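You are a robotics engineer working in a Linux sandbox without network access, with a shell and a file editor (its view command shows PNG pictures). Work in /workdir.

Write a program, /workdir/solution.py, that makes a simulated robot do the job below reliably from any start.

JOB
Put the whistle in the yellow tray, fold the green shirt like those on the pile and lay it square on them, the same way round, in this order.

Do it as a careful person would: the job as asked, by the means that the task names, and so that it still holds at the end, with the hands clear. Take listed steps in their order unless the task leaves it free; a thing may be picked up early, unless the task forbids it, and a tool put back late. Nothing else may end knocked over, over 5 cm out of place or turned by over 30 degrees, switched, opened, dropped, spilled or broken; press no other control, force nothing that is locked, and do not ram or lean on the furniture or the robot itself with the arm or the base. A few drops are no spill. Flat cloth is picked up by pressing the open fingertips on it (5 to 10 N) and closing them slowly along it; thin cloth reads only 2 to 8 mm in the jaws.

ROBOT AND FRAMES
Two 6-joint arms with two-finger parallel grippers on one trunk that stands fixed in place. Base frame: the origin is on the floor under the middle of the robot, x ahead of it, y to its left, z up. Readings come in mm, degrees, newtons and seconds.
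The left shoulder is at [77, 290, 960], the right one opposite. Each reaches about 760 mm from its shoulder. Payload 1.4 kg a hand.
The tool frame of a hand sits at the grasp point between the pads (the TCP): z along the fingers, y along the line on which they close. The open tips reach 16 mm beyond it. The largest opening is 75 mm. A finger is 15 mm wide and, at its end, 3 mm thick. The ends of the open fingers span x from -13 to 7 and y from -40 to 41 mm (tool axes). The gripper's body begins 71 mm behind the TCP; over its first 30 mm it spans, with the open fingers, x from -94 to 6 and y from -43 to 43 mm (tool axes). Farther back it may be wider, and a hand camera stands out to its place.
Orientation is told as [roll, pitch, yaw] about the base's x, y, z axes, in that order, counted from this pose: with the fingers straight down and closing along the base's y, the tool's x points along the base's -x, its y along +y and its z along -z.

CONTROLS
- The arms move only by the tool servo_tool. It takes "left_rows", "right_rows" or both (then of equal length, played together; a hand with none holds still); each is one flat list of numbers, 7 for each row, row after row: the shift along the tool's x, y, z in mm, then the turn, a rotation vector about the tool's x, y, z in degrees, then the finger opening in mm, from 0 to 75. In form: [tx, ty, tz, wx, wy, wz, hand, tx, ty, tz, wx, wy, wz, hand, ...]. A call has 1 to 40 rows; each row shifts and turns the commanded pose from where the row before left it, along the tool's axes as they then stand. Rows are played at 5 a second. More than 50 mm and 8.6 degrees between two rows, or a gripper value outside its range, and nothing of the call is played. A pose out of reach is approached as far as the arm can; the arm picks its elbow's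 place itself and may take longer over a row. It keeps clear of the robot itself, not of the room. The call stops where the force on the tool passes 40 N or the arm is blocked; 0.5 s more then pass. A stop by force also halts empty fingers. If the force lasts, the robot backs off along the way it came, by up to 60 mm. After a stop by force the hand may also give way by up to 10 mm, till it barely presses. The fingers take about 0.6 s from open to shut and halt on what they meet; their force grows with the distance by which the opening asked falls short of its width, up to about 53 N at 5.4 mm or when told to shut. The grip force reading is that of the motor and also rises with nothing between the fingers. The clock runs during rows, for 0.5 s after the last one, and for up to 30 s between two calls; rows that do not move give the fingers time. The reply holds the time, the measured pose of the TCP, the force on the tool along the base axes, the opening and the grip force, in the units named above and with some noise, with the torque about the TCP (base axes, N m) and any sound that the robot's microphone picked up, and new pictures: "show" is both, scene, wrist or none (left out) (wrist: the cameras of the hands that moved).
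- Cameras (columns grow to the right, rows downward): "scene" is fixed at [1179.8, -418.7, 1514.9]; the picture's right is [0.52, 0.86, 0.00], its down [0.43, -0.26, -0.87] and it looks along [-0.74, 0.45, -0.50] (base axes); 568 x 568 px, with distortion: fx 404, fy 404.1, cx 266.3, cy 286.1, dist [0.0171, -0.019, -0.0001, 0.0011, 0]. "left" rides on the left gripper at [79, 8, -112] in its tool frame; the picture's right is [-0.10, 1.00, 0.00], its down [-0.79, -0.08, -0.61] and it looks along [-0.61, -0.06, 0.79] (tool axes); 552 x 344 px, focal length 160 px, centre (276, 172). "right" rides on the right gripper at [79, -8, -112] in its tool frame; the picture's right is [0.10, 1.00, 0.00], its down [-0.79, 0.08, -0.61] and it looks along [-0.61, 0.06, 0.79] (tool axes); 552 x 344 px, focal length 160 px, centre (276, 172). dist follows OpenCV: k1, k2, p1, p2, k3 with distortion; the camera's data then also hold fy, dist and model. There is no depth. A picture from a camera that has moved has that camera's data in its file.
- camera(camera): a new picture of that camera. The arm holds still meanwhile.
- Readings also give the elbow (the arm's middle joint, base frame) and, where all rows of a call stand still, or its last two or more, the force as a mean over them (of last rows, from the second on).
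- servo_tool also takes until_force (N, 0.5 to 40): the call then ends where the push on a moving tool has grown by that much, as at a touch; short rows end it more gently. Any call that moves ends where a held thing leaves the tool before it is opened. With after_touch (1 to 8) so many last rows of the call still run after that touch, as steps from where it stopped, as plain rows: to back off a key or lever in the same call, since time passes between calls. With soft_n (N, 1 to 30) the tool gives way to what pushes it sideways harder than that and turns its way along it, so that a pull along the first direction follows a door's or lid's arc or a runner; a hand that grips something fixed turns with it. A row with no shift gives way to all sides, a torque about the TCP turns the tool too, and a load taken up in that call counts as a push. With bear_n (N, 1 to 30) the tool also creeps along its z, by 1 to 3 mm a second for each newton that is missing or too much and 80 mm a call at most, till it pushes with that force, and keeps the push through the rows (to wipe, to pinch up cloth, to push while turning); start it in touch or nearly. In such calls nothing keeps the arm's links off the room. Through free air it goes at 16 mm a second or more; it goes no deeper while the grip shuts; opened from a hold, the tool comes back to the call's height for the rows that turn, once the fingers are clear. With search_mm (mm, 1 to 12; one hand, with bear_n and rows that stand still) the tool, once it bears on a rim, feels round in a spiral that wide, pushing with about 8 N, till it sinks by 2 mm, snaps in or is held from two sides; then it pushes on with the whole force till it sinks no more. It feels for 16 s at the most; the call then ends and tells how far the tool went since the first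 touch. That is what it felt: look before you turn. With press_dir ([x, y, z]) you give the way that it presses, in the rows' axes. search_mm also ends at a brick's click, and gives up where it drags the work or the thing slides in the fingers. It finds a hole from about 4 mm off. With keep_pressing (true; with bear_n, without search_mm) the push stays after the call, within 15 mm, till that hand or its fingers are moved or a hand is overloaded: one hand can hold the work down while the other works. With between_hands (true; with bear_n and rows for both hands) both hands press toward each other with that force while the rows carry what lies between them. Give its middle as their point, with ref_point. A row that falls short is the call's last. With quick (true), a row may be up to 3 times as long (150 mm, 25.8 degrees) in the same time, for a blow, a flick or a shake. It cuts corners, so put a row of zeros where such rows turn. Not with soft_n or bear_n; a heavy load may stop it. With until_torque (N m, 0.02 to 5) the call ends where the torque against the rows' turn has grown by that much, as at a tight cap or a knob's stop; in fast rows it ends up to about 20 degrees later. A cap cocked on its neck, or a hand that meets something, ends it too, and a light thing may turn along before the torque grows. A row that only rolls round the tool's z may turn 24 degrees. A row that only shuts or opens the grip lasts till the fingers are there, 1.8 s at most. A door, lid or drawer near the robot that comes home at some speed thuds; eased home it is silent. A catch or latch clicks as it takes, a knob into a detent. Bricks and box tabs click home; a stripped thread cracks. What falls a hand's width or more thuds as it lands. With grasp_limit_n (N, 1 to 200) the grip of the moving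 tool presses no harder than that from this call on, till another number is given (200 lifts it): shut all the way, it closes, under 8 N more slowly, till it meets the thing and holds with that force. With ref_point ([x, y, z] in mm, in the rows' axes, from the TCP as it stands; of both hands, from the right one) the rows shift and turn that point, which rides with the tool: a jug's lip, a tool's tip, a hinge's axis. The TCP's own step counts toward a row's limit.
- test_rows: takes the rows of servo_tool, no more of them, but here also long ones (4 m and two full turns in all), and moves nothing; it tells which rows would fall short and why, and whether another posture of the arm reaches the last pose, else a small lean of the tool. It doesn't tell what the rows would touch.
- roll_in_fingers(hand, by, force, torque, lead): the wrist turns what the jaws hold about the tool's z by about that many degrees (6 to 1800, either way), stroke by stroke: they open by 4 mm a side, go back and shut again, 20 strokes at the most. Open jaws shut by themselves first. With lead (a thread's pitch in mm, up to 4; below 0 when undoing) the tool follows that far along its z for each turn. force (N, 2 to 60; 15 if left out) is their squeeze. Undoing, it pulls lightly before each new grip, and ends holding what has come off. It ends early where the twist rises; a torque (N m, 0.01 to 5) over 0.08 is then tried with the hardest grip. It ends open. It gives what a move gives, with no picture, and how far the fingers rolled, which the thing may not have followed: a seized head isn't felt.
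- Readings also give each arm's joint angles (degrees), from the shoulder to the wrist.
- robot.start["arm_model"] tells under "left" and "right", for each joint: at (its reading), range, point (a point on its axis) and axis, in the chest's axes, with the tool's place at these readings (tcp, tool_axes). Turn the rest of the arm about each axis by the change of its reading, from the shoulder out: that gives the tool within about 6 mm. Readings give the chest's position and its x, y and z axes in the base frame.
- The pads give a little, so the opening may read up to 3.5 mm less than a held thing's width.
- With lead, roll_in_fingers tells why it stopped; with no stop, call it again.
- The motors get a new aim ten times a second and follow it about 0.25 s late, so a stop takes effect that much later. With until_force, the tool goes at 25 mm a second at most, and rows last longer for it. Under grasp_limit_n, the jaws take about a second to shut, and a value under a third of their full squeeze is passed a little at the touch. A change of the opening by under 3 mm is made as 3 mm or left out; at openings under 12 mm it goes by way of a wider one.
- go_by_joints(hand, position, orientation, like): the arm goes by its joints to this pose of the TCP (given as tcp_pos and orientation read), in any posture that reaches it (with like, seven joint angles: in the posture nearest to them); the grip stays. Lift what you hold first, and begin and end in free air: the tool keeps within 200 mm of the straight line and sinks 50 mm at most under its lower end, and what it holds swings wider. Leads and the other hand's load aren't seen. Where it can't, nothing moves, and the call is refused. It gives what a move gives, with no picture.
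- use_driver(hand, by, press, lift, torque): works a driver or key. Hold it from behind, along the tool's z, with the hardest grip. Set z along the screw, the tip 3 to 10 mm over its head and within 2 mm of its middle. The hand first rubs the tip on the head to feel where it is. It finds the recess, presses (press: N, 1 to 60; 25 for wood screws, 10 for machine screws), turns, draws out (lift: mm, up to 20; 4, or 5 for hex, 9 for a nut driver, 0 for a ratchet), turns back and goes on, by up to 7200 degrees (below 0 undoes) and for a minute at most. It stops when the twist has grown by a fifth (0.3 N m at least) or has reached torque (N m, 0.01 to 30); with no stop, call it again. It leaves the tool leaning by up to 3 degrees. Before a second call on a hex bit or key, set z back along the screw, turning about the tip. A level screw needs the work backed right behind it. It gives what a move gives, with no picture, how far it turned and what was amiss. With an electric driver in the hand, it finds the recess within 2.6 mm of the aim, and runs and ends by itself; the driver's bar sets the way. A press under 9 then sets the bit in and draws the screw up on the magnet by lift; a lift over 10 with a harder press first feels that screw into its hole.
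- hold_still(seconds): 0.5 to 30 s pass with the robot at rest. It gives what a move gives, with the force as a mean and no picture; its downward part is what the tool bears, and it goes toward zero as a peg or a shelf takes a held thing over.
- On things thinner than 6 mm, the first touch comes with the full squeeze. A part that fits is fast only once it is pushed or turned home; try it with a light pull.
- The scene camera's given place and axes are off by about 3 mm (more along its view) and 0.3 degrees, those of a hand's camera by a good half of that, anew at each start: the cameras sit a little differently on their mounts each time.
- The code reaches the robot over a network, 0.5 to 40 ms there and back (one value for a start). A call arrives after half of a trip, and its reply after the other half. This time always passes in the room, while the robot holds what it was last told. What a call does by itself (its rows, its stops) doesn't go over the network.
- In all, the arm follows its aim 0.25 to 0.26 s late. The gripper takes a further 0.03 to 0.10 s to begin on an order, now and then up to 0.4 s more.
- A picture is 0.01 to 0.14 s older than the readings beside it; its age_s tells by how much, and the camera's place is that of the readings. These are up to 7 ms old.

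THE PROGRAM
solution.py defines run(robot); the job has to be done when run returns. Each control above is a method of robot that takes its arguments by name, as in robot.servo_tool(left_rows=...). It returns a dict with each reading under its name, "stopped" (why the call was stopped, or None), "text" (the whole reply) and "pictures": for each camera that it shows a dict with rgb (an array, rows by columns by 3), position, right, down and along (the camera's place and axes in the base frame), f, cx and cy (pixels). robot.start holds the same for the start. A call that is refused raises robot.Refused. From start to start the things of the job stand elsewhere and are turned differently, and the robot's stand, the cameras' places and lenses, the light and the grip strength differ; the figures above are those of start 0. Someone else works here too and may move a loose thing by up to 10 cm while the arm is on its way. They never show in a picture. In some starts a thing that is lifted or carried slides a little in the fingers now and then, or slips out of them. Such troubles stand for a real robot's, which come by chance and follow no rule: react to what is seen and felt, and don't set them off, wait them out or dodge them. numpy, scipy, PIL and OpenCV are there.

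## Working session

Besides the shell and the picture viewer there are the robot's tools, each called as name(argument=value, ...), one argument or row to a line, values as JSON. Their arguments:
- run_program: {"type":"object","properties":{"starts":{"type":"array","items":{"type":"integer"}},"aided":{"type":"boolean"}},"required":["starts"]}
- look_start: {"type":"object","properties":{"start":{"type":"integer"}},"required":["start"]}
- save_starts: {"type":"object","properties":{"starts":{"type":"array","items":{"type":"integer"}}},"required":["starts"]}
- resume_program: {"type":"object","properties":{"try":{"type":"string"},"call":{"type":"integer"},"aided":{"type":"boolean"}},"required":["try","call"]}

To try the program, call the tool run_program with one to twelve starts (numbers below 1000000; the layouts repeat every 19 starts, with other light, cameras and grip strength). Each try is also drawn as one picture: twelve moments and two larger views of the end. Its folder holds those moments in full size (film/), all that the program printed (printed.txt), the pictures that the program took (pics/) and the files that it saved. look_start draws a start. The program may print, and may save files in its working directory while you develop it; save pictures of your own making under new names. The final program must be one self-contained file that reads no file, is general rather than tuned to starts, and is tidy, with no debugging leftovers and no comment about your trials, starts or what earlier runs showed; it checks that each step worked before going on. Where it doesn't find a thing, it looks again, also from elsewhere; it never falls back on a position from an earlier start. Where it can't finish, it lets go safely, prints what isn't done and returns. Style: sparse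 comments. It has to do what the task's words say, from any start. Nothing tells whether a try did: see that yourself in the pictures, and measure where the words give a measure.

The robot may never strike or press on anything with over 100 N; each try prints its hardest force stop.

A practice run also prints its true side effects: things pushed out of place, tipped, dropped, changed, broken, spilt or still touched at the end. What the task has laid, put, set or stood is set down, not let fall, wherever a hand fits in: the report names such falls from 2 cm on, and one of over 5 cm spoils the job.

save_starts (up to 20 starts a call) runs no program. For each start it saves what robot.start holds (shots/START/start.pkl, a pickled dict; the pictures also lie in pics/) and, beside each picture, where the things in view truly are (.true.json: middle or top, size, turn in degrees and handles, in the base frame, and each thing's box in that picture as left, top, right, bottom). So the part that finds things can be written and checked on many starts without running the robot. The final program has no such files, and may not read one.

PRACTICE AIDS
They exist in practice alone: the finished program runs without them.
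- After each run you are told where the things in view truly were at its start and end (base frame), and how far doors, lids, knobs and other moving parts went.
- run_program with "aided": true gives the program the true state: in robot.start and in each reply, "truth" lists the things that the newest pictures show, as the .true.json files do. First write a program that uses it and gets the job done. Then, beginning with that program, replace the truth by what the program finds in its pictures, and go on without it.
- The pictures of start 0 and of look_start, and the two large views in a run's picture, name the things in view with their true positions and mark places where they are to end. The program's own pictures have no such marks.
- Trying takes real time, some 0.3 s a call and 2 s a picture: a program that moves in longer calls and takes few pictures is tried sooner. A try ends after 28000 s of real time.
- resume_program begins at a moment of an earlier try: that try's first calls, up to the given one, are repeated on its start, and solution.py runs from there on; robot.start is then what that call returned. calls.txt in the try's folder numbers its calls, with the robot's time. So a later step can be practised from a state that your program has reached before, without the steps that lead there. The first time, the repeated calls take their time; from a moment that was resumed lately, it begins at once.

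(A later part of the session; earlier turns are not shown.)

View /workdir/dev/m0.png

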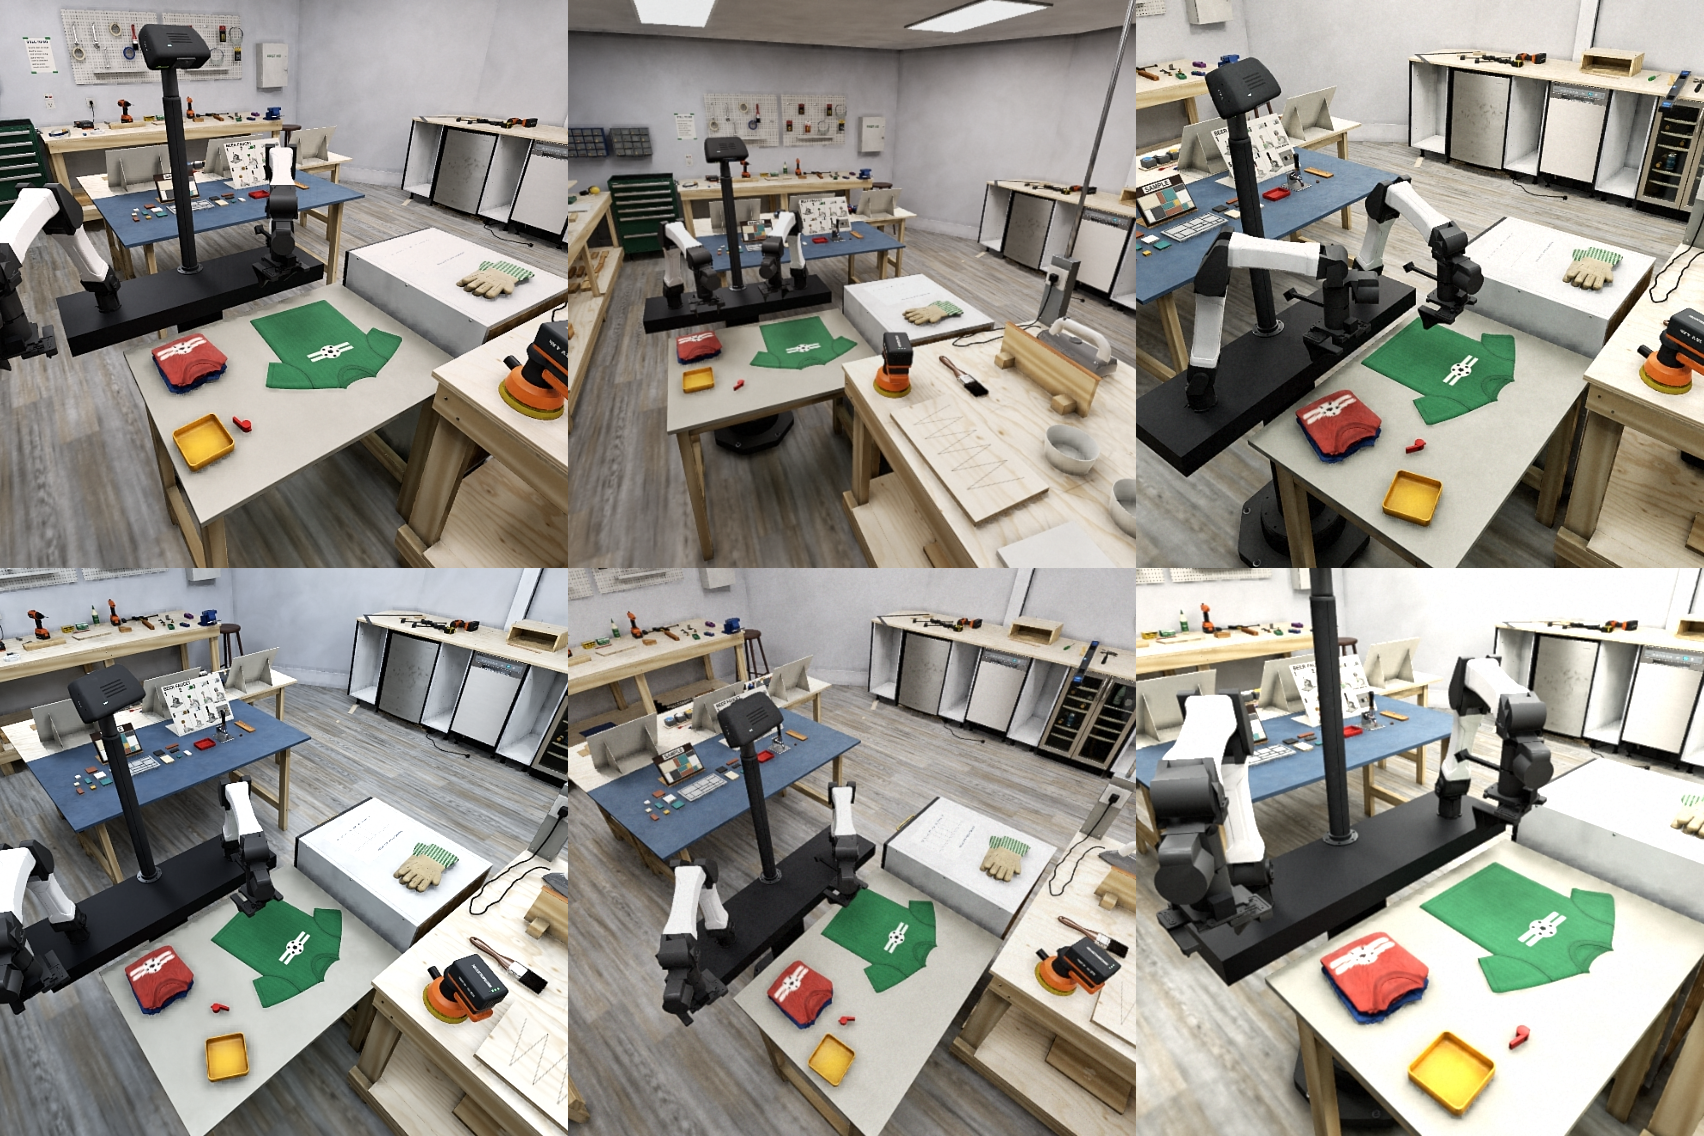

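View /workdir/dev/m1.png

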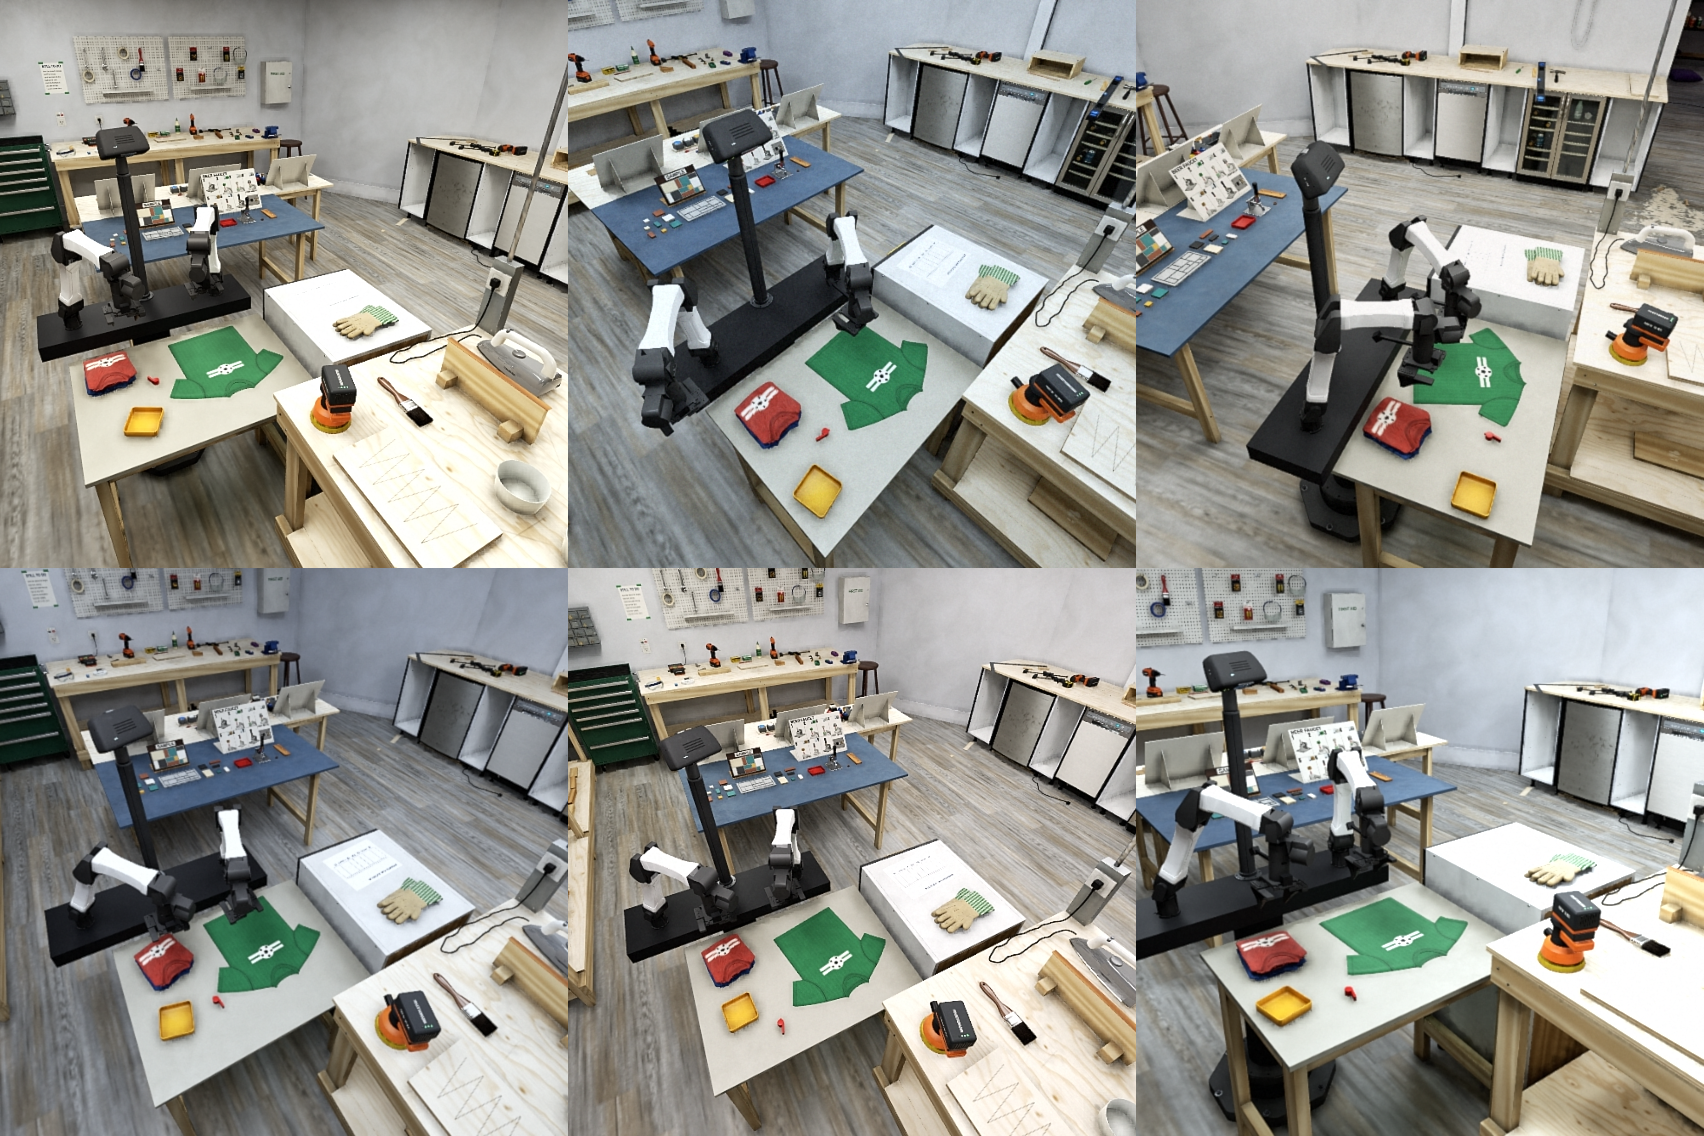

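View /workdir/dev/m2.png

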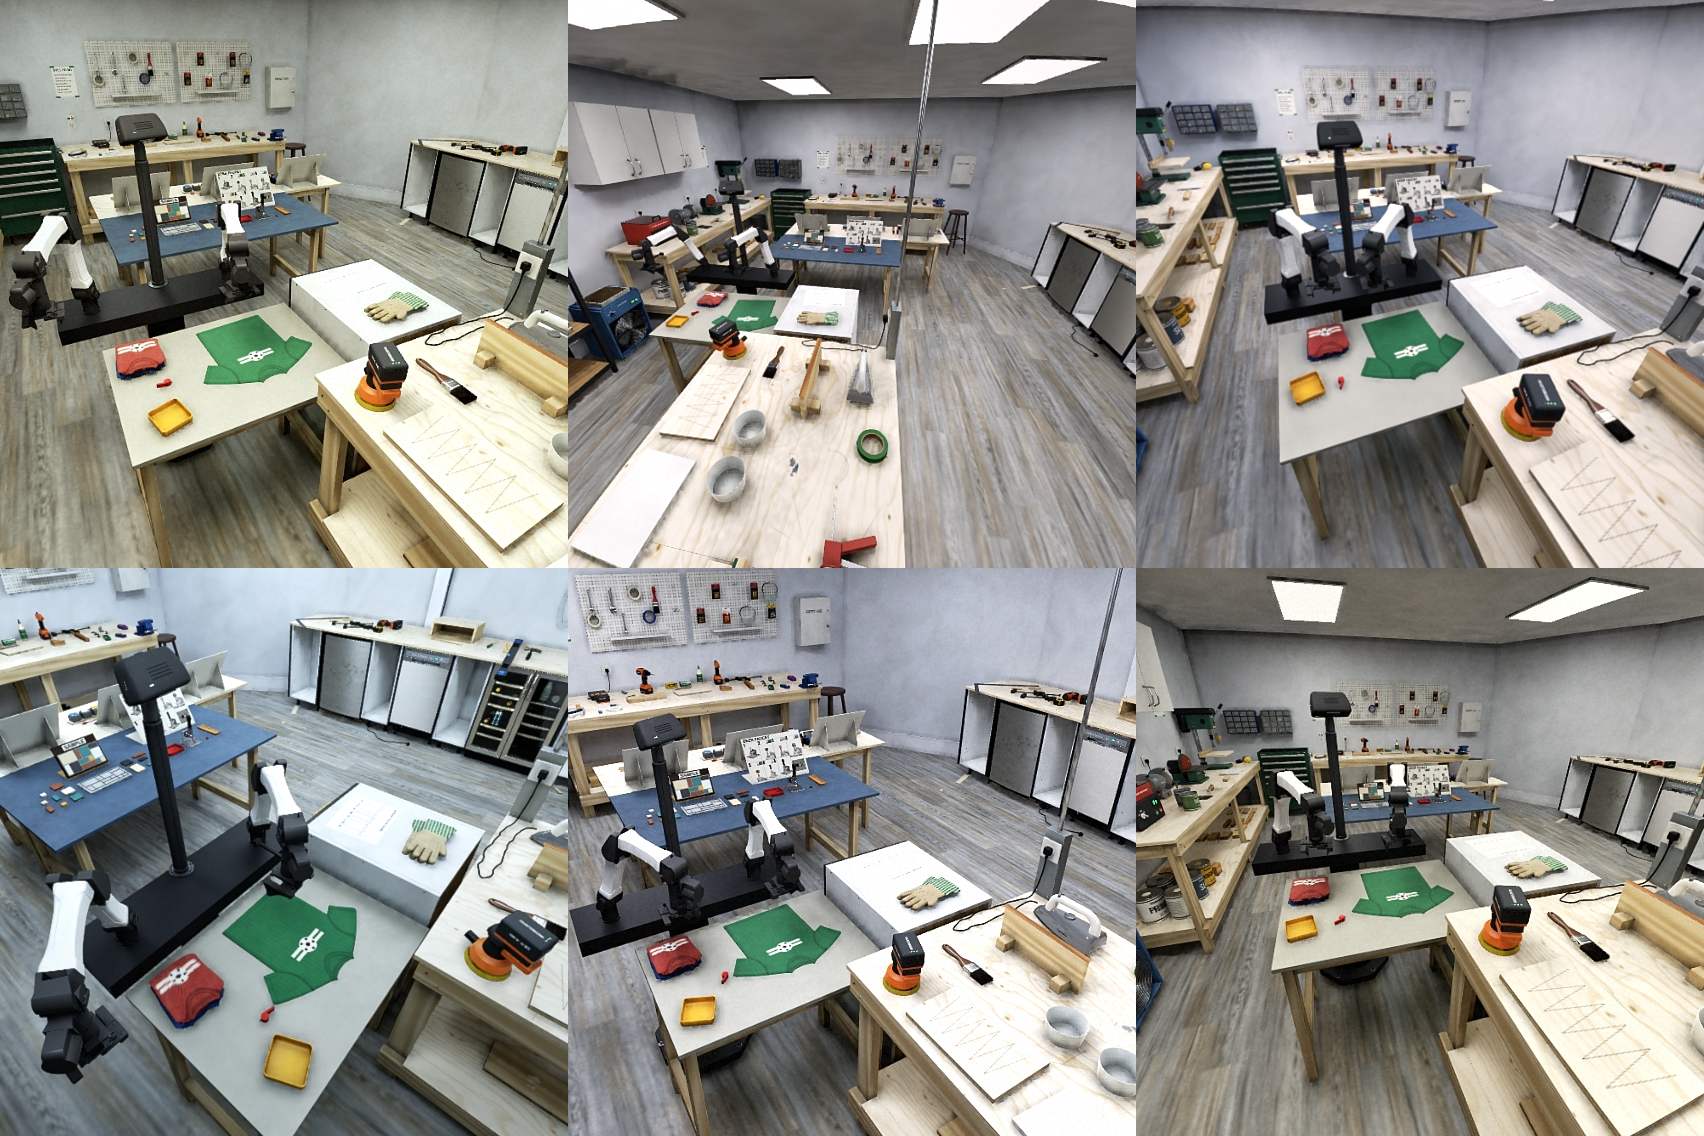

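```bash
cd /workdir; cat > dev/util.py <<'E'
import numpy as np, cv2, pickle, json
def project(p, X):
    X=np.asarray(X,float)-np.asarray(p['position'])
    z=X@np.asarray(p['along']); zz=np.maximum(z,1e-3)
    x=X@np.asarray(p['right'])/zz; y=X@np.asarray(p['down'])/zz
    if 'dist' in p:
        k1,k2,p1,p2,k3=p['dist']; r=np.minimum(x*x+y*y,4); k=1+k1*r+k2*r*r+k3*r**3
        x,y=x*k+2*p1*x*y+p2*(r+2*x*x), y*k+p1*(r+2*y*y)+2*p2*x*y
    u=p['f']*x+p['cx']; v=p.get('fy',p['f'])*y+p['cy']
    return np.stack([np.where(z>1,u,-1e4),np.where(z>1,v,-1e4)],-1)
def top(p,z=742,x0=80,x1=780,y0=-450,y1=650,s=1.0):
    xs=np.arange(x1,x0,-s); ys=np.arange(y1,y0,-s)
    X=np.stack(np.broadcast_arrays(xs[:,None],ys[None,:],z),-1)
    uv=project(p,X).astype(np.float32)
    return cv2.remap(p['rgb'],uv[...,0],uv[...,1],cv2.INTER_CUBIC)
def load(s): return pickle.load(open(f'/workdir/shots/{s}/start.pkl','rb'))
def save(n,im): cv2.imwrite(n,im[...,::-1])
def loadpic(f):
    p=json.load(open(f[:-4]+'.json')); p={k:(np.array(v) if isinstance(v,list) else v) for k,v in p.items()}
    p['rgb']=cv2.imread(f)[...,::-1].copy(); return p
E
cd dev; python3 -c "
from util import *
d=load(5)
save('t.png',np.vstack([top(d['pictures']['scene']),top(d['pictures']['left'])]))
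im=d['pictures']['scene']['rgb']
save('t2.png',cv2.resize(im[280:560,170:490],None,fx=4,fy=4,interpolation=cv2.INTER_CUBIC))
for s in range(19):
    d=load(s);p=d['pictures']
    print(s,p['scene']['position'],p['scene']['f'],p['left']['f'],p['right']['f'],p['left']['rgb'].shape,'dist' in p['left'],d['left_tcp_pos'],d['right_tcp_pos'],d['chest position'],d['left_orientation'],d['right_orientation'])
"
```

```text
0 [1179.8 -418.7 1514.9] 404.0 160.2 160.2 (344, 552, 3) False [311.2, 120.0, 952.5] [335.6, -513.6, 952.3] [0.1, 0.0, 960.1] [-0.3, 0.1, -0.2] [-0.6, -0.1, -0.2]
1 [1808.8 -183.1 1679.8] 385.9 160.2 160.2 (344, 552, 3) False [316.2, 107.2, 952.6] [355.8, -171.0, 952.5] [-0.0, 0.1, 960.1] [-0.3, 0.0, -0.2] [0.2, 0.0, 0.2]
2 [1059.3 -828.  1818.1] 571.8 160.2 160.2 (344, 552, 3) False [374.8, 218.2, 952.4] [262.3, -79.9, 988.8] [-0.1, -0.0, 959.9] [0.2, -0.2, -0.1] [0.0, -0.2, 0.1]
3 [1051.4 -322.3 1917.5] 406.0 160.2 160.2 (344, 552, 3) False [359.5, 163.3, 952.7] [279.3, -435.7, 1018.9] [0.1, -0.0, 960.1] [0.2, 0.1, -0.1] [-0.5, -0.1, -0.1]
4 [ 819.2 -592.4 1996.5] 374.9 160.2 160.2 (344, 552, 3) False [267.3, 56.5, 952.7] [232.7, -489.8, 987.8] [-0.0, -0.1, 960.0] [-0.3, 0.1, -0.2] [-0.6, 0.0, -0.4]
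5 [ 873.3 -666.7 1493.9] 503.9 160.2 160.2 (344, 552, 3) False [310.6, 123.5, 995.7] [256.8, -462.3, 995.8] [0.1, 0.1, 960.1] [-0.5, -0.2, -0.2] [-0.6, 0.0, -0.2]
6 [1690.3 -227.3 1863.5] 432.5 160.2 160.2 (344, 552, 3) False [290.1, 165.1, 1008.7] [309.5, -125.0, 990.9] [-0.1, 0.2, 959.9] [-0.3, 0.0, -0.1] [0.2, 0.0, 0.1]
7 [ 919.7 -548.4 1970.1] 383.8 160.2 160.2 (344, 552, 3) False [320.7, 95.0, 952.5] [236.8, -487.8, 1010.0] [-0.1, -0.1, 960.0] [-0.5, -0.2, -0.1] [-0.7, 0.1, 0.0]
8 [  645.4 -1064.4  2082.2] 498.3 160.2 160.2 (344, 552, 3) False [310.3, 121.9, 952.6] [301.4, -143.0, 1017.1] [-0.0, -0.1, 960.0] [-0.3, 0.0, -0.2] [0.3, 0.0, 0.2]
9 [1153.9 -127.2 2003.4] 373.1 160.2 160.2 (344, 552, 3) False [337.5, 206.0, 952.2] [272.4, -22.0, 952.9] [-0.2, -0.1, 959.8] [-0.3, -0.3, -0.1] [0.5, -0.1, 0.1]
10 [1178.6  -42.3 2067.2] 355.9 160.2 160.2 (344, 552, 3) False [288.5, 167.5, 1025.0] [263.9, -72.4, 1015.8] [0.1, -0.1, 959.9] [-0.2, 0.1, -0.1] [0.0, -0.1, 0.2]
11 [1822.5 -718.6 1798.7] 634.1 160.2 160.2 (344, 552, 3) False [324.8, 225.8, 952.5] [326.1, -75.3, 952.7] [-0.1, -0.1, 959.9] [0.1, -0.1, -0.1] [0.1, -0.3, 0.2]
12 [1685.4 -324.4 1785.8] 422.0 160.2 160.2 (344, 552, 3) False [377.1, 201.5, 952.5] [271.7, -448.2, 972.0] [0.0, 0.1, 960.0] [-0.2, -0.1, -0.1] [-0.4, 0.2, -0.1]
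13 [2000.4 1102.3 1865.9] 274.5 160.2 160.2 (344, 552, 3) False [307.6, 129.3, 979.8] [335.7, -513.6, 952.2] [-0.0, 0.0, 960.0] [-0.2, 0.1, -0.2] [-0.6, -0.1, -0.1]
14 [1366.5 -198.5 1699.2] 307.2 160.2 160.2 (344, 552, 3) False [268.5, 51.1, 952.5] [286.0, -172.6, 994.5] [-0.0, -0.0, 960.0] [-0.3, 0.0, -0.1] [0.2, 0.0, 0.1]
15 [ 848.4 -594.6 1841.2] 394.5 160.2 160.2 (344, 552, 3) False [323.1, 85.4, 952.7] [303.6, -552.4, 952.8] [0.0, 0.2, 959.9] [-0.3, 0.0, -0.1] [-0.5, 0.0, -0.2]
16 [1989.9 -417.7 2131. ] 549.3 160.2 160.2 (344, 552, 3) False [366.0, 286.5, 952.6] [320.3, -95.8, 952.8] [-0.1, 0.1, 960.2] [0.2, -0.3, 0.0] [0.5, -0.2, 0.0]
17 [1516.3  -61.8 1506.5] 292.4 160.2 160.2 (344, 552, 3) False [359.9, 216.1, 952.5] [315.4, -110.9, 952.6] [-0.2, 0.1, 960.0] [-0.3, 0.1, -0.1] [0.5, -0.2, 0.0]
18 [1396.  -706.2 1579.1] 578.6 160.2 160.2 (344, 552, 3) False [311.6, 119.2, 952.5] [316.1, -111.2, 952.5] [-0.1, 0.0, 959.8] [-0.1, 0.0, -0.1] [-0.1, -0.3, 0.1]
```

View /workdir/dev/t.png

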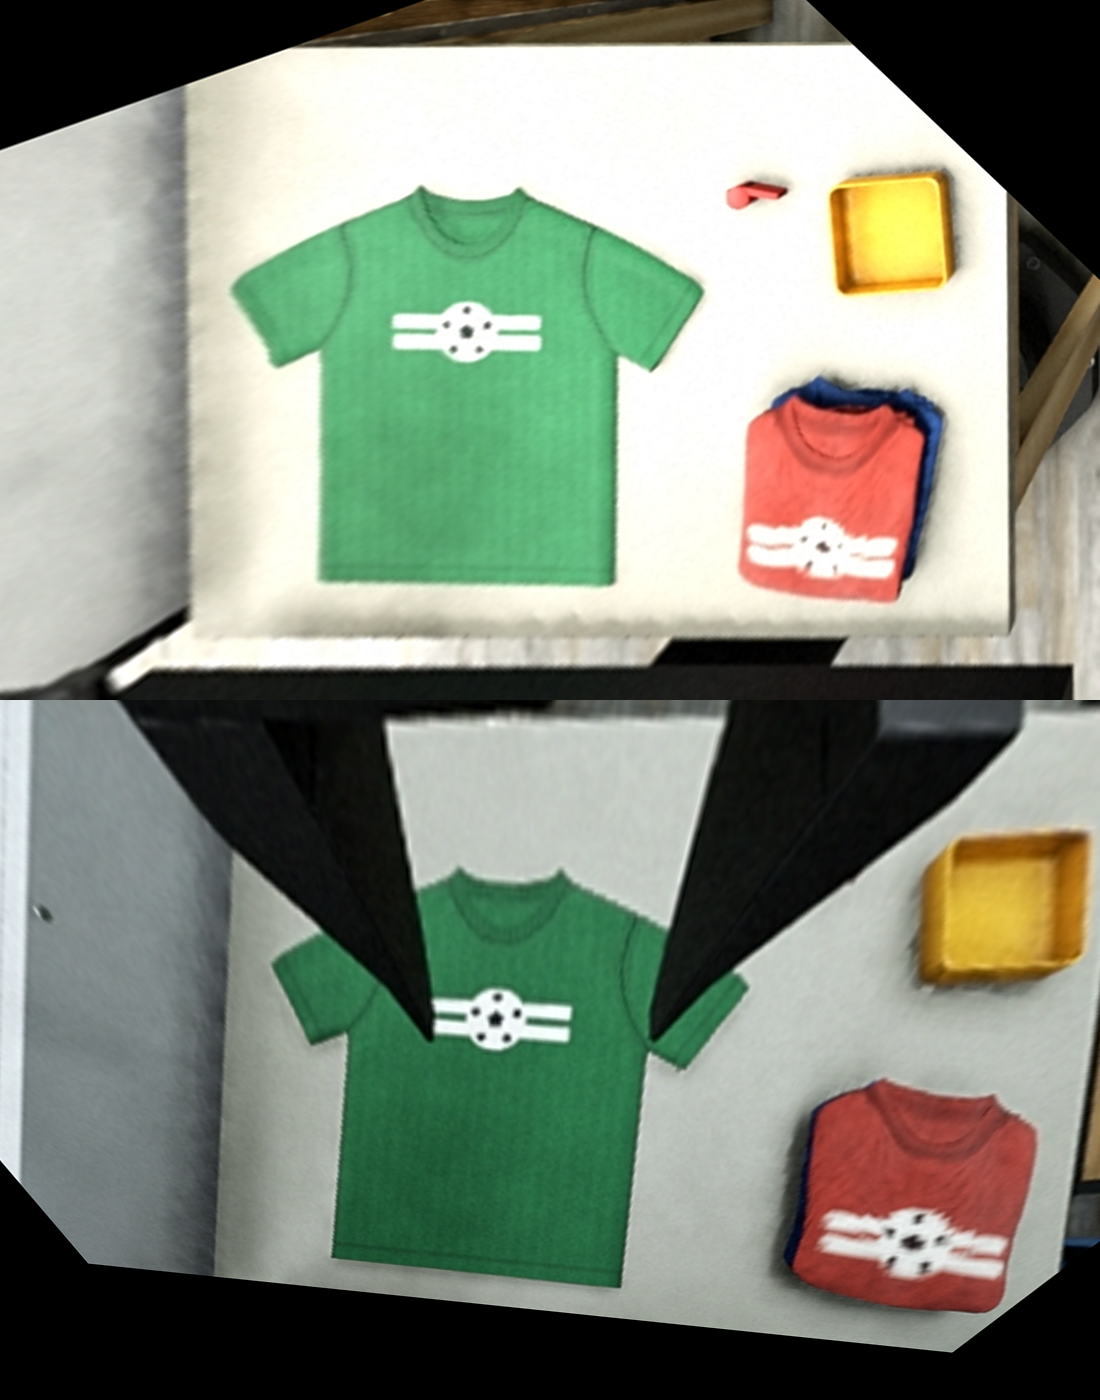

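View /workdir/dev/t2.png

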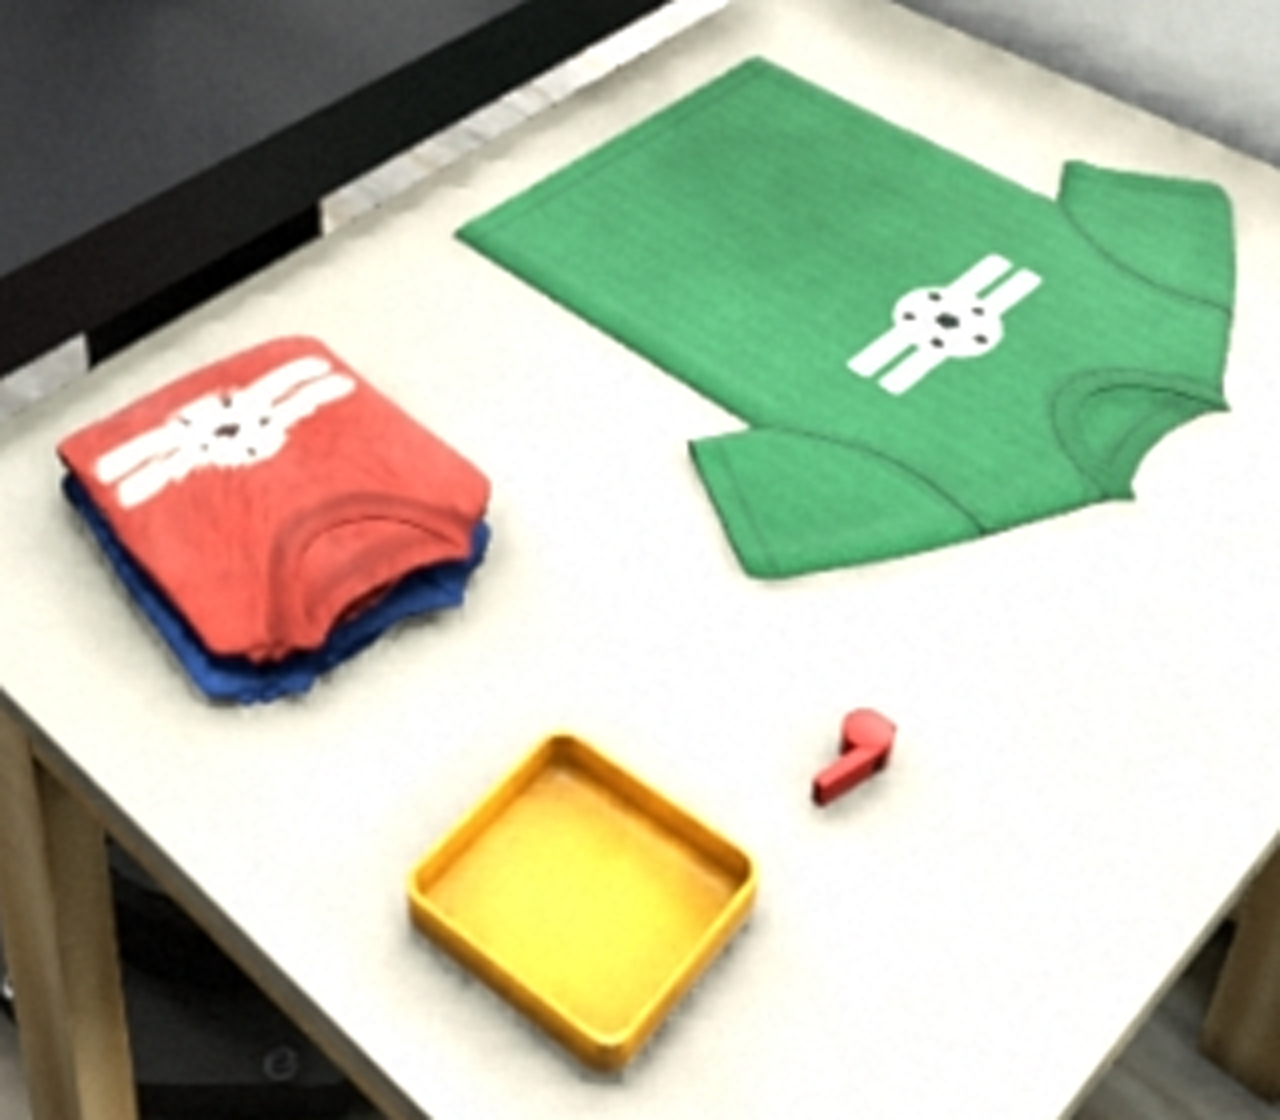

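look_start(
  start=5,
)

```text
time: 0.0
left_tcp_pos: [310.6, 123.5, 995.7]
left_orientation: [-0.5, -0.2, -0.2]
left_wrist_force: [-0.4, 0.0, -0.1]
left_ft_torque: [-0.06, -0.03, 0.02]
left_gripper_width: 75.0
left_finger_force: 0.1
left_joint angles: [30.8, 15.5, 0.0, 83.4, 80.7, 89.6, 30.6]
left_elbow: [138.1, 254.0, 1214.1]
right_tcp_pos: [256.8, -462.3, 995.8]
right_orientation: [-0.6, 0.0, -0.2]
right_wrist_force: [0.9, -0.8, 0.4]
right_ft_torque: [0.01, 0.02, 0.0]
right_gripper_width: 75.0
right_finger_force: 0.1
right_joint angles: [-33.7, 3.7, 0.0, 97.2, 78.7, 90.5, -33.4]
right_elbow: [90.9, -320.9, 1223.0]
chest position: [0.1, 0.1, 960.1]
chest axes: [[1.0, 0.0, 0.0], [0.0, 1.0, 0.0], [0.0, 0.0, 1.0]]
pictures: runs/002_start5/pics/000_scene.png, runs/002_start5/pics/000_right.png, runs/002_start5/pics/000_left.png
```

```bash
cd /workdir/dev; cat > kin.py <<'E'
import numpy as np
from scipy.spatial.transform import Rotation as Rot
from util import load
R0=np.diag([-1.,1,-1])
def ori(r,p,y): return Rot.from_euler('xyz',[r,p,y],degrees=True).as_matrix()@R0
class Kin:
    def __init__(s,m):
        k=[0,1,3,4,5,6]
        s.at=np.array(m['at'])[k]; s.rng=np.array(m['range'])[k]; s.pt=np.array(m['point'])[k]+[0,0,960]; s.ax=np.array(m['axis'])[k]
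        s.ax/=np.linalg.norm(s.ax,axis=1)[:,None]
        s.tcp=np.array(m['tcp'])+[0,0,960]; s.R=np.array(m['tool_axes']).T
    def fk(s,q):
        R=np.eye(3);t=np.zeros(3);A=[];P=[]
        for i in range(6):
            A.append(R@s.ax[i]);P.append(R@s.pt[i]+t)
            Q=Rot.from_rotvec(s.ax[i]*np.radians(q[i]-s.at[i])).as_matrix()
            t=t+R@(s.pt[i]-Q@s.pt[i]);R=R@Q
        return R@s.tcp+t,R@s.R,np.array(A),np.array(P)
    def ik(s,p,R,q=None):
        q=s.at.copy() if q is None else q.copy()
        for _ in range(60):
            t,Q,A,P=s.fk(q)
            e=np.r_[p-t,200*Rot.from_matrix(R@Q.T).as_rotvec()]
            if np.linalg.norm(e)<.3:break
            J=np.vstack([np.cross(A,t-P).T,200*A.T])
            d=np.degrees(J.T@np.linalg.solve(J@J.T+100*np.eye(6),e))
            q=np.clip(q+d*min(1,20/abs(d).max()),s.rng[:,0]+2,s.rng[:,1]-2)
        return q,np.linalg.norm(e)
if __name__=='__main__':
    K=Kin(load(0)['arm_model']['left'])
    for tilt in (0,15,30,45,60,90):
        print('tilt',tilt)
        for z in (755,800,900,1000,1100,1200,1300):
            ok=[]
            for r in range(60,800,20):
                q,e=K.ik(np.array([60+r,300,z]),ori(0,-tilt,0))
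                if e<1: ok.append(r)
            print('  z',z,ok[:1],ok[-1:])
    print(K.ik(np.array([60+480,300,755]),ori(0,0,0)))
E
python3 kin.py
python3 -c "
from util import *
ims=[]
for s in range(19):
    d=load(s); t=top(d['pictures']['scene'],740,80,900,-520,680,2.8)
    ims.append(t)
ims.append(ims[0]*0)
save('t.png',np.vstack([np.hstack(ims[i:i+4]) for i in range(0,20,4)]))
"
```

```text
tilt 0
  z 755 [80] [480]
  z 800 [60] [480]
  z 900 [60] [440]
  z 1000 [120] [340]
  z 1100 [] []
  z 1200 [] []
  z 1300 [] []
tilt 15
  z 755 [140] [540]
  z 800 [100] [540]
  z 900 [60] [520]
  z 1000 [80] [460]
  z 1100 [] []
  z 1200 [] []
  z 1300 [] []
tilt 30
  z 755 [200] [600]
  z 800 [180] [600]
  z 900 [60] [580]
  z 1000 [60] [540]
  z 1100 [140] [440]
  z 1200 [] []
  z 1300 [] []
tilt 45
  z 755 [260] [660]
  z 800 [260] [660]
  z 900 [120] [640]
  z 1000 [60] [600]
  z 1100 [80] [540]
  z 1200 [200] [420]
  z 1300 [] []
tilt 60
  z 755 [340] [720]
  z 800 [300] [720]
  z 900 [200] [700]
  z 1000 [120] [680]
  z 1100 [60] [620]
  z 1200 [100] [520]
  z 1300 [260] [320]
tilt 90
  z 755 [600] [740]
  z 800 [580] [760]
  z 900 [480] [760]
  z 1000 [320] [760]
  z 1100 [200] [740]
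  z 1200 [80] [680]
  z 1300 [60] [600]
(array([-7.57747549e-03,  7.43536579e+01,  3.76043139e+01,  6.80242073e+01,
        8.99999541e+01, -1.59939678e-04]), np.float64(0.08769010588671228))
```

View /workdir/dev/t.png

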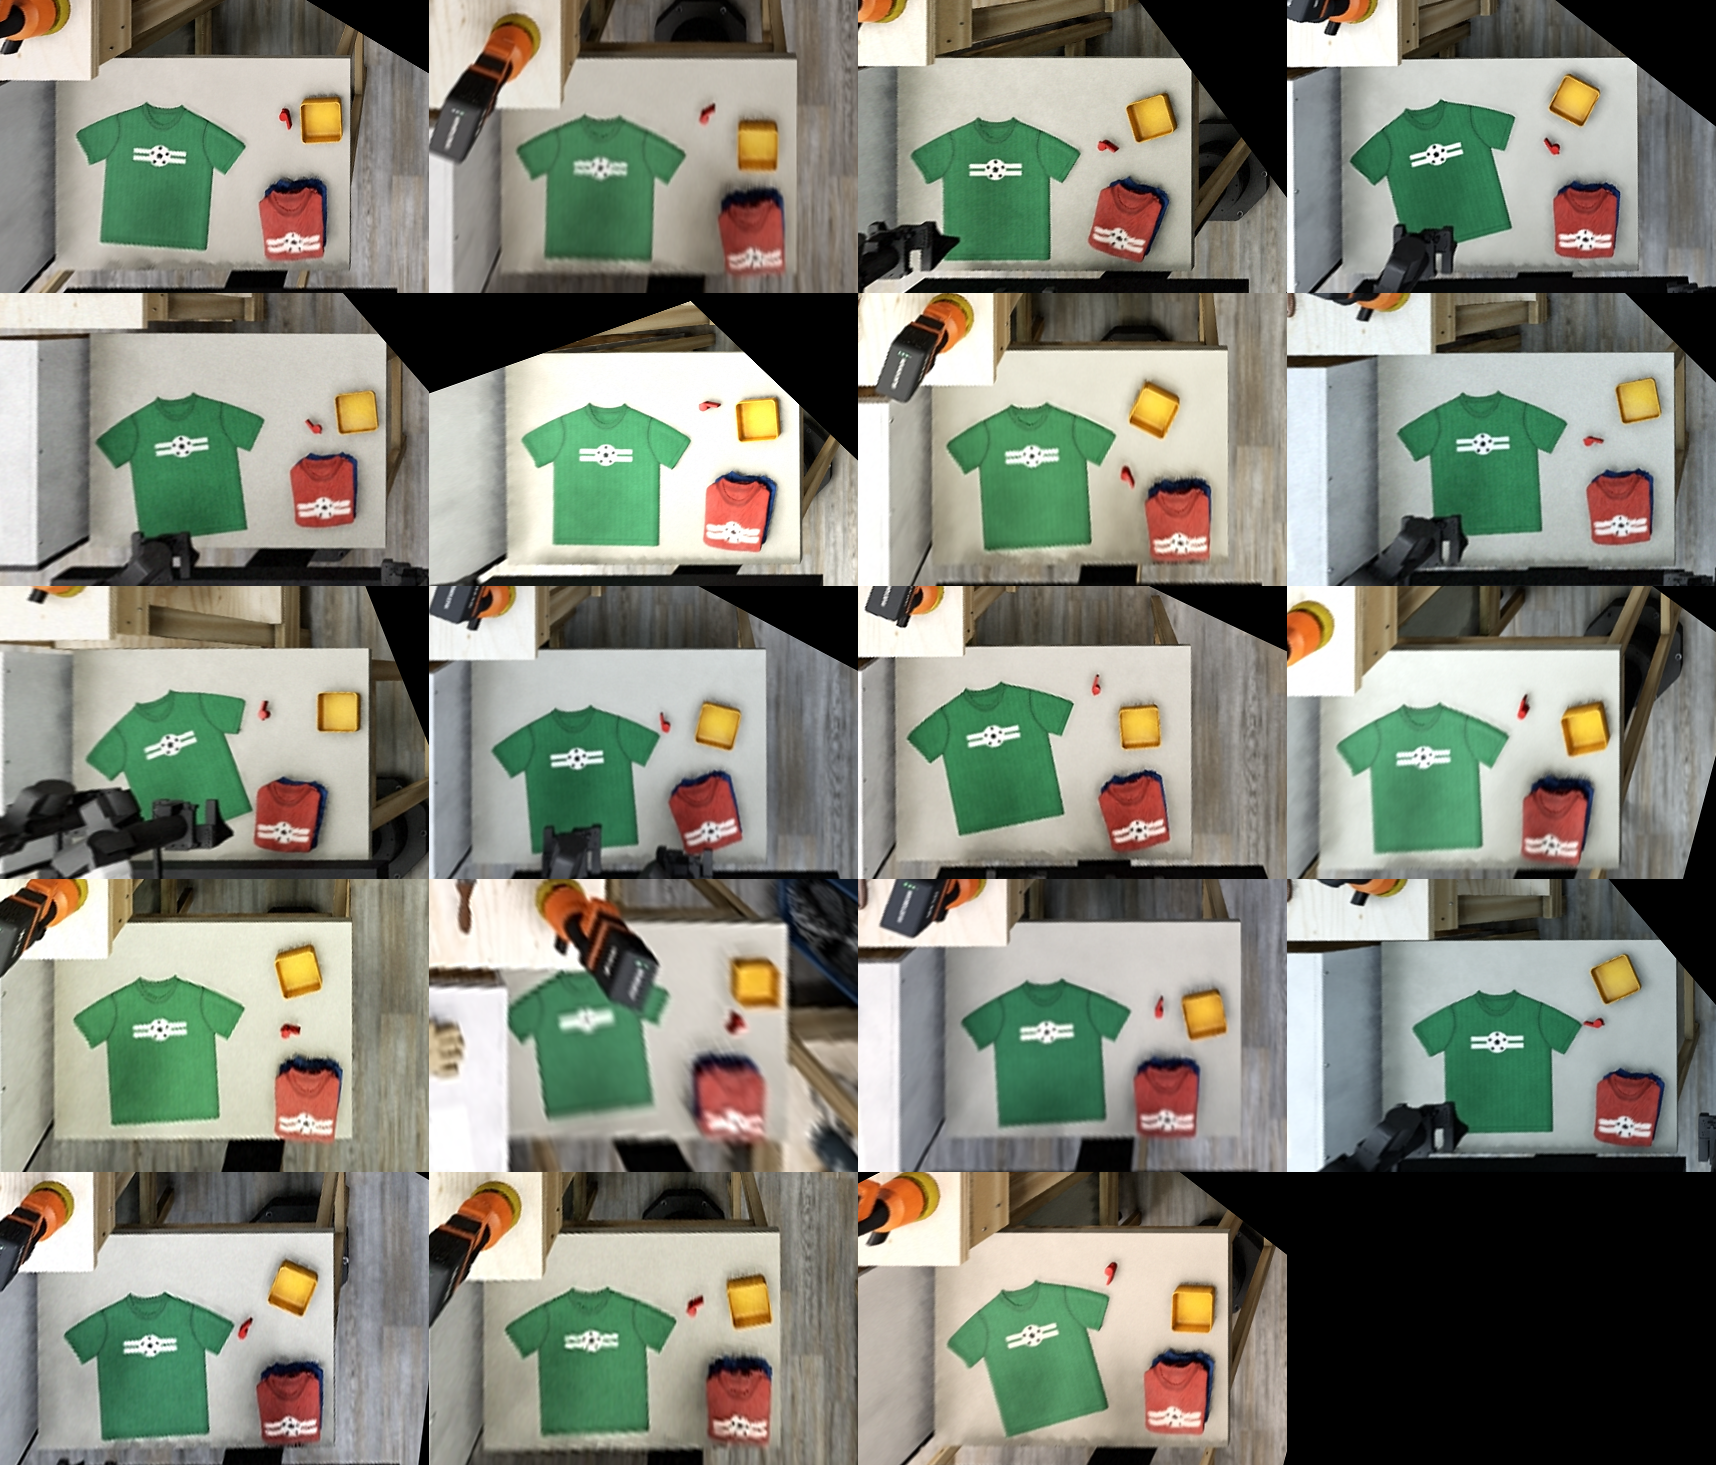

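```bash
cd /workdir/dev; cat > base.py <<'E'
import numpy as np, cv2, time
from scipy.spatial.transform import Rotation as Rot, Slerp
np.set_printoptions(precision=1,suppress=True,linewidth=160)
R0=np.diag([-1.,1,-1])
def ori(r,p,y): return Rot.from_euler('xyz',[r,p,y],degrees=True).as_matrix()@R0
def eul(R): return Rot.from_matrix(R@R0).as_euler('xyz',degrees=True)
def rv(R): return Rot.from_matrix(R).as_rotvec(degrees=True)
class Bot:
    def __init__(s,robot):
        s.r=robot; s.last=robot.start; s.p={}; s.R={}; s.g={}
        for h in ('left','right'): s.sync(h); s.g[h]=min(75,s.last[h+'_gripper_width'])
    def pos(s,h): return np.array(s.last[h+'_tcp_pos'])
    def rot(s,h): return ori(*s.last[h+'_orientation'])
    def sync(s,h): s.p[h]=s.pos(h); s.R[h]=s.rot(h)
    def play(s,paths,**kw):
        rows={}
        for h,path in paths.items():
            out=[]
            for p,R,g in path:
                out+=[*(s.R[h].T@(p-s.p[h])),*rv(s.R[h].T@R),g]
                s.p[h],s.R[h],s.g[h]=np.array(p,float),R,g
            rows[h+'_rows']=[float(v) for v in out]
        s.last=s.r.servo_tool(**rows,**kw)
        if s.last['stopped']: print('STOPPED',s.last['stopped'])
        return s.last
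    def go(s,goals,step=30,turn=7,hold=0,n=1,**kw):
        G={}
        for h,g in goals.items():
            g=list(g)+[None]*(3-len(g))
            G[h]=(s.p[h] if g[0] is None else np.array(g[0],float),s.R[h] if g[1] is None else g[1],s.g[h] if g[2] is None else g[2])
            n=max(n,int(np.ceil(max(np.linalg.norm(G[h][0]-s.p[h])/step,np.linalg.norm(rv(s.R[h].T@G[h][1]))/turn))))
        paths={}
        for h,(p,R,g) in G.items():
            w=rv(s.R[h].T@R)
            paths[h]=[(s.p[h]+(p-s.p[h])*t,s.R[h]@Rot.from_rotvec(w*t,degrees=True).as_matrix(),s.g[h]+(g-s.g[h])*t) for t in list(np.arange(1,n+1)/n)+[1]*hold]
        N=n+hold
        for i in range(0,N,40):
            k=dict(kw)
            if i+40<N: k.pop('show',None)
            r=s.play({h:v[i:i+40] for h,v in paths.items()},**k)
        return r
    def log(s,tag,*hs):
        for h in hs:
            print(f"{tag:12s} t={s.last['time']:.1f} {h[0]} cmd",s.p[h],'err',s.pos(h)-s.p[h],'rot',rv(s.rot(h)@s.R[h].T),'F',s.last[h+'_wrist_force'],'w',s.last[h+'_gripper_width'],'gf',s.last[h+'_finger_force'])
def thing(r,name):
    return next((t for t in (r['truth']['things'] if isinstance(r['truth'],dict) else r['truth']) if t['name']==name),None)
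E
cat > e1.py <<'E'
def run(robot):
    t0=time.time()
    b=Bot(robot); print(robot.start['truth'])
    L='left'
    for i in range(3):
        b.go({L:[]},n=2); b.log('zero',L)
    b.go({L:[(400,330,850),ori(0,0,0),40]}); b.log('move',L)
    for i in range(2):
        b.go({L:[]},n=2); b.log('zero',L)
    b.go({L:[(400,330,790)]},show='both'); b.log('move',L)
    r=b.go({L:[(400,330,740)]},step=4,until_force=5); b.log('touch',L); print(r['text'])
    b.sync(L)
    r=b.go({L:[]},n=6,bear_n=7,show='both'); b.log('bear',L); print(r['text'])
    r=b.go({L:[None,None,0]},n=10,bear_n=7,hold=2,show='both'); b.log('pinch',L); print(r['text'])
    b.sync(L)
    r=b.go({L:[b.p[L]+[0,0,60]]},step=15,show='both'); b.log('lift',L); print(r['text'])
    r=b.go({L:[b.p[L]+[0,-60,100]]},step=15,show='both'); b.log('lift',L)
    r=b.go({L:[b.p[L]+[0,-60,150],ori(0,-20,0)]},step=15,show='both'); b.log('lift',L)
    print(thing(r,'green soccer shirt'))
    print('wall',time.time()-t0)
E
cat base.py e1.py > ../solution.py
```

```text
(no output)
```

run_program(
  starts=[0],
  aided=true,
)

```text
start 0: the program ran to its end; ended at 23 s after 13 calls; force stops 0; side effects: kt shirt is still touched; picture: runs/003_start0/film.png
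truly, at the start (base frame, mm): whistle middle [573.0, -120.0, 749.0], turned -167.0 degrees; tray top [574.0, -224.0, 744.0], turned -87.0 degrees; green soccer shirt middle [415.0, 237.0, 742.0], its own corners (two of the hem, then the upper outer ends) [[222.0, 402.0, 742.0], [199.0, 102.0, 742.0], [498.0, 0.0, 743.0], [533.0, 459.0, 743.0]], the middle of its top edge [594.0, 223.0, 742.0], 100% lying open; folded red soccer shirt middle [301.0, -147.0, 770.0], turned -85.0 degrees; folded blue soccer shirt middle [308.0, -152.0, 750.0], turned -87.0 degrees; yellow tray middle [574.0, -224.0, 753.0], turned -87.0 degrees
truly, at the end (base frame, mm): whistle middle [573.0, -120.0, 749.0], turned -167.0 degrees; tray top [574.0, -224.0, 744.0], turned -87.0 degrees; green soccer shirt middle [411.0, 210.0, 917.0], its own corners (two of the hem, then the upper outer ends) [[368.0, 251.0, 888.0], [347.0, 164.0, 771.0], [470.0, 164.0, 741.0], [385.0, 292.0, 927.0]], the middle of its top edge [488.0, 199.0, 873.0], 17% lying open; folded red soccer shirt middle [301.0, -147.0, 770.0], turned -85.0 degrees; folded blue soccer shirt middle [308.0, -152.0, 750.0], turned -87.0 degrees; yellow tray middle [574.0, -224.0, 753.0], turned -87.0 degrees
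.   1.2 -1. ] rot [ 0.4  0.9 -0.4] F [-3.8, 0.4, 4.2] w 8.3 gf 1.9
time: 16.2
left_tcp_pos: [397.5, 331.9, 758.0]
left_orientation: [0.6, 1.1, -0.2]
left_wrist_force: [-3.8, 0.4, 4.2]
left_mean force: [1.76, 0.28, 10.09]
left_ft_torque: [-0.05, -0.01, -0.04]
left_gripper_width: 8.3
left_finger_force: 1.9
left_joint angles: [-4.4, 41.1, 0.0, 102.5, 37.4, 90.7, -4.6]
left_elbow: [252.9, 315.0, 1159.3]
right_tcp_pos: [335.7, -513.7, 952.4]
right_orientation: [-0.6, -0.1, -0.2]
right_wrist_force: [-0.4, -0.2, 0.7]
right_mean force: [-0.01, -0.09, 0.08]
right_ft_torque: [0.0, -0.03, -0.02]
right_gripper_width: 74.9
right_finger_force: 0.1
right_joint angles: [-33.6, 24.8, 0.0, 80.5, 74.3, 90.4, -33.4]
right_elbow: [168.9, -372.1, 1200.0]
left joints allow a turn about the tool's z of: [110.0, -130.0]
chest position: [0.1, 0.0, 960.1]
chest axes: [[1.0, 0.0, 0.0], [0.0, 1.0, 0.0], [0.0, 0.0, 1.0]]
stopped in row 8 (left hand): the held thing left the tool; the commanded pose is now the measured one
lift         t=17.6 l cmd [397.5 331.9 818. ] err [ 0.1  0.6 -2.1] rot [-0.1 -0.2  0. ] F [0.6, 0.5, -2.1] w 3.2 gf 34.3
time: 17.6
left_tcp_pos: [397.6, 332.5, 815.9]
left_orientation: [0.5, 0.9, -0.2]
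left_wrist_force: [0.6, 0.5, -2.1]
left_ft_torque: [0.03, -0.02, -0.03]
left_gripper_width: 3.2
left_finger_force: 34.3
left_joint angles: [-4.6, 33.8, 0.0, 99.4, 47.6, 90.5, -4.8]
left_elbow: [226.2, 313.1, 1178.9]
right_tcp_pos: [335.7, -513.7, 952.4]
right_orientation: [-0.6, -0.1, -0.2]
right_wrist_force: [-0.2, 0.4, -0.4]
right_ft_torque: [0.0, 0.0, 0.0]
right_gripper_width: 74.9
right_finger_force: 0.1
right_joint angles: [-33.6, 24.8, 0.0, 80.5, 74.3, 90.4, -33.4]
right_elbow: [168.9, -372.1, 1200.0]
left joints allow a turn about the tool's z of: [110.0, -130.0]
chest position: [0.1, 0.0, 960.1]
chest axes: [[1.0, 0.0, 0.0], [0.0, 1.0, 0.0], [0.0, 0.0, 1.0]]
lift         t=19.8 l cmd [397.5 271.9 918. ] err [ 0.6  1.4 -2.1] rot [-0.2 -0.3 -0.2] F [0.3, 1.0, -4.1] w 3.2 gf 34.5
lift         t=22.5 l cmd [ 397.5  211.9 1068. ] err [-1.   0.6 -2. ] rot [-0.2 -0.1 -0.2] F [-0.6, 1.1, -0.8] w 3.2 gf 34.7
{'name': 'green soccer shirt', 'centre': [411.0, 210.0, 917.0], 'corners': [[382.0, 303.0, 932.0], [309.0, 180.0, 862.0], [420.0, 118.0, 800.0], [504.0, 241.0, 892.0]], 'top_z': 1067.0, 'own_corners': [[368.0, 251.0, 888.0], [347.0, 164.0, 771.0], [470.0, 164.0, 741.0], [385.0, 292.0, 927.0]], 'lies_open': 0.17, 'neck': [488.0, 199.0, 873.0]}
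wall 84.62892889976501
```

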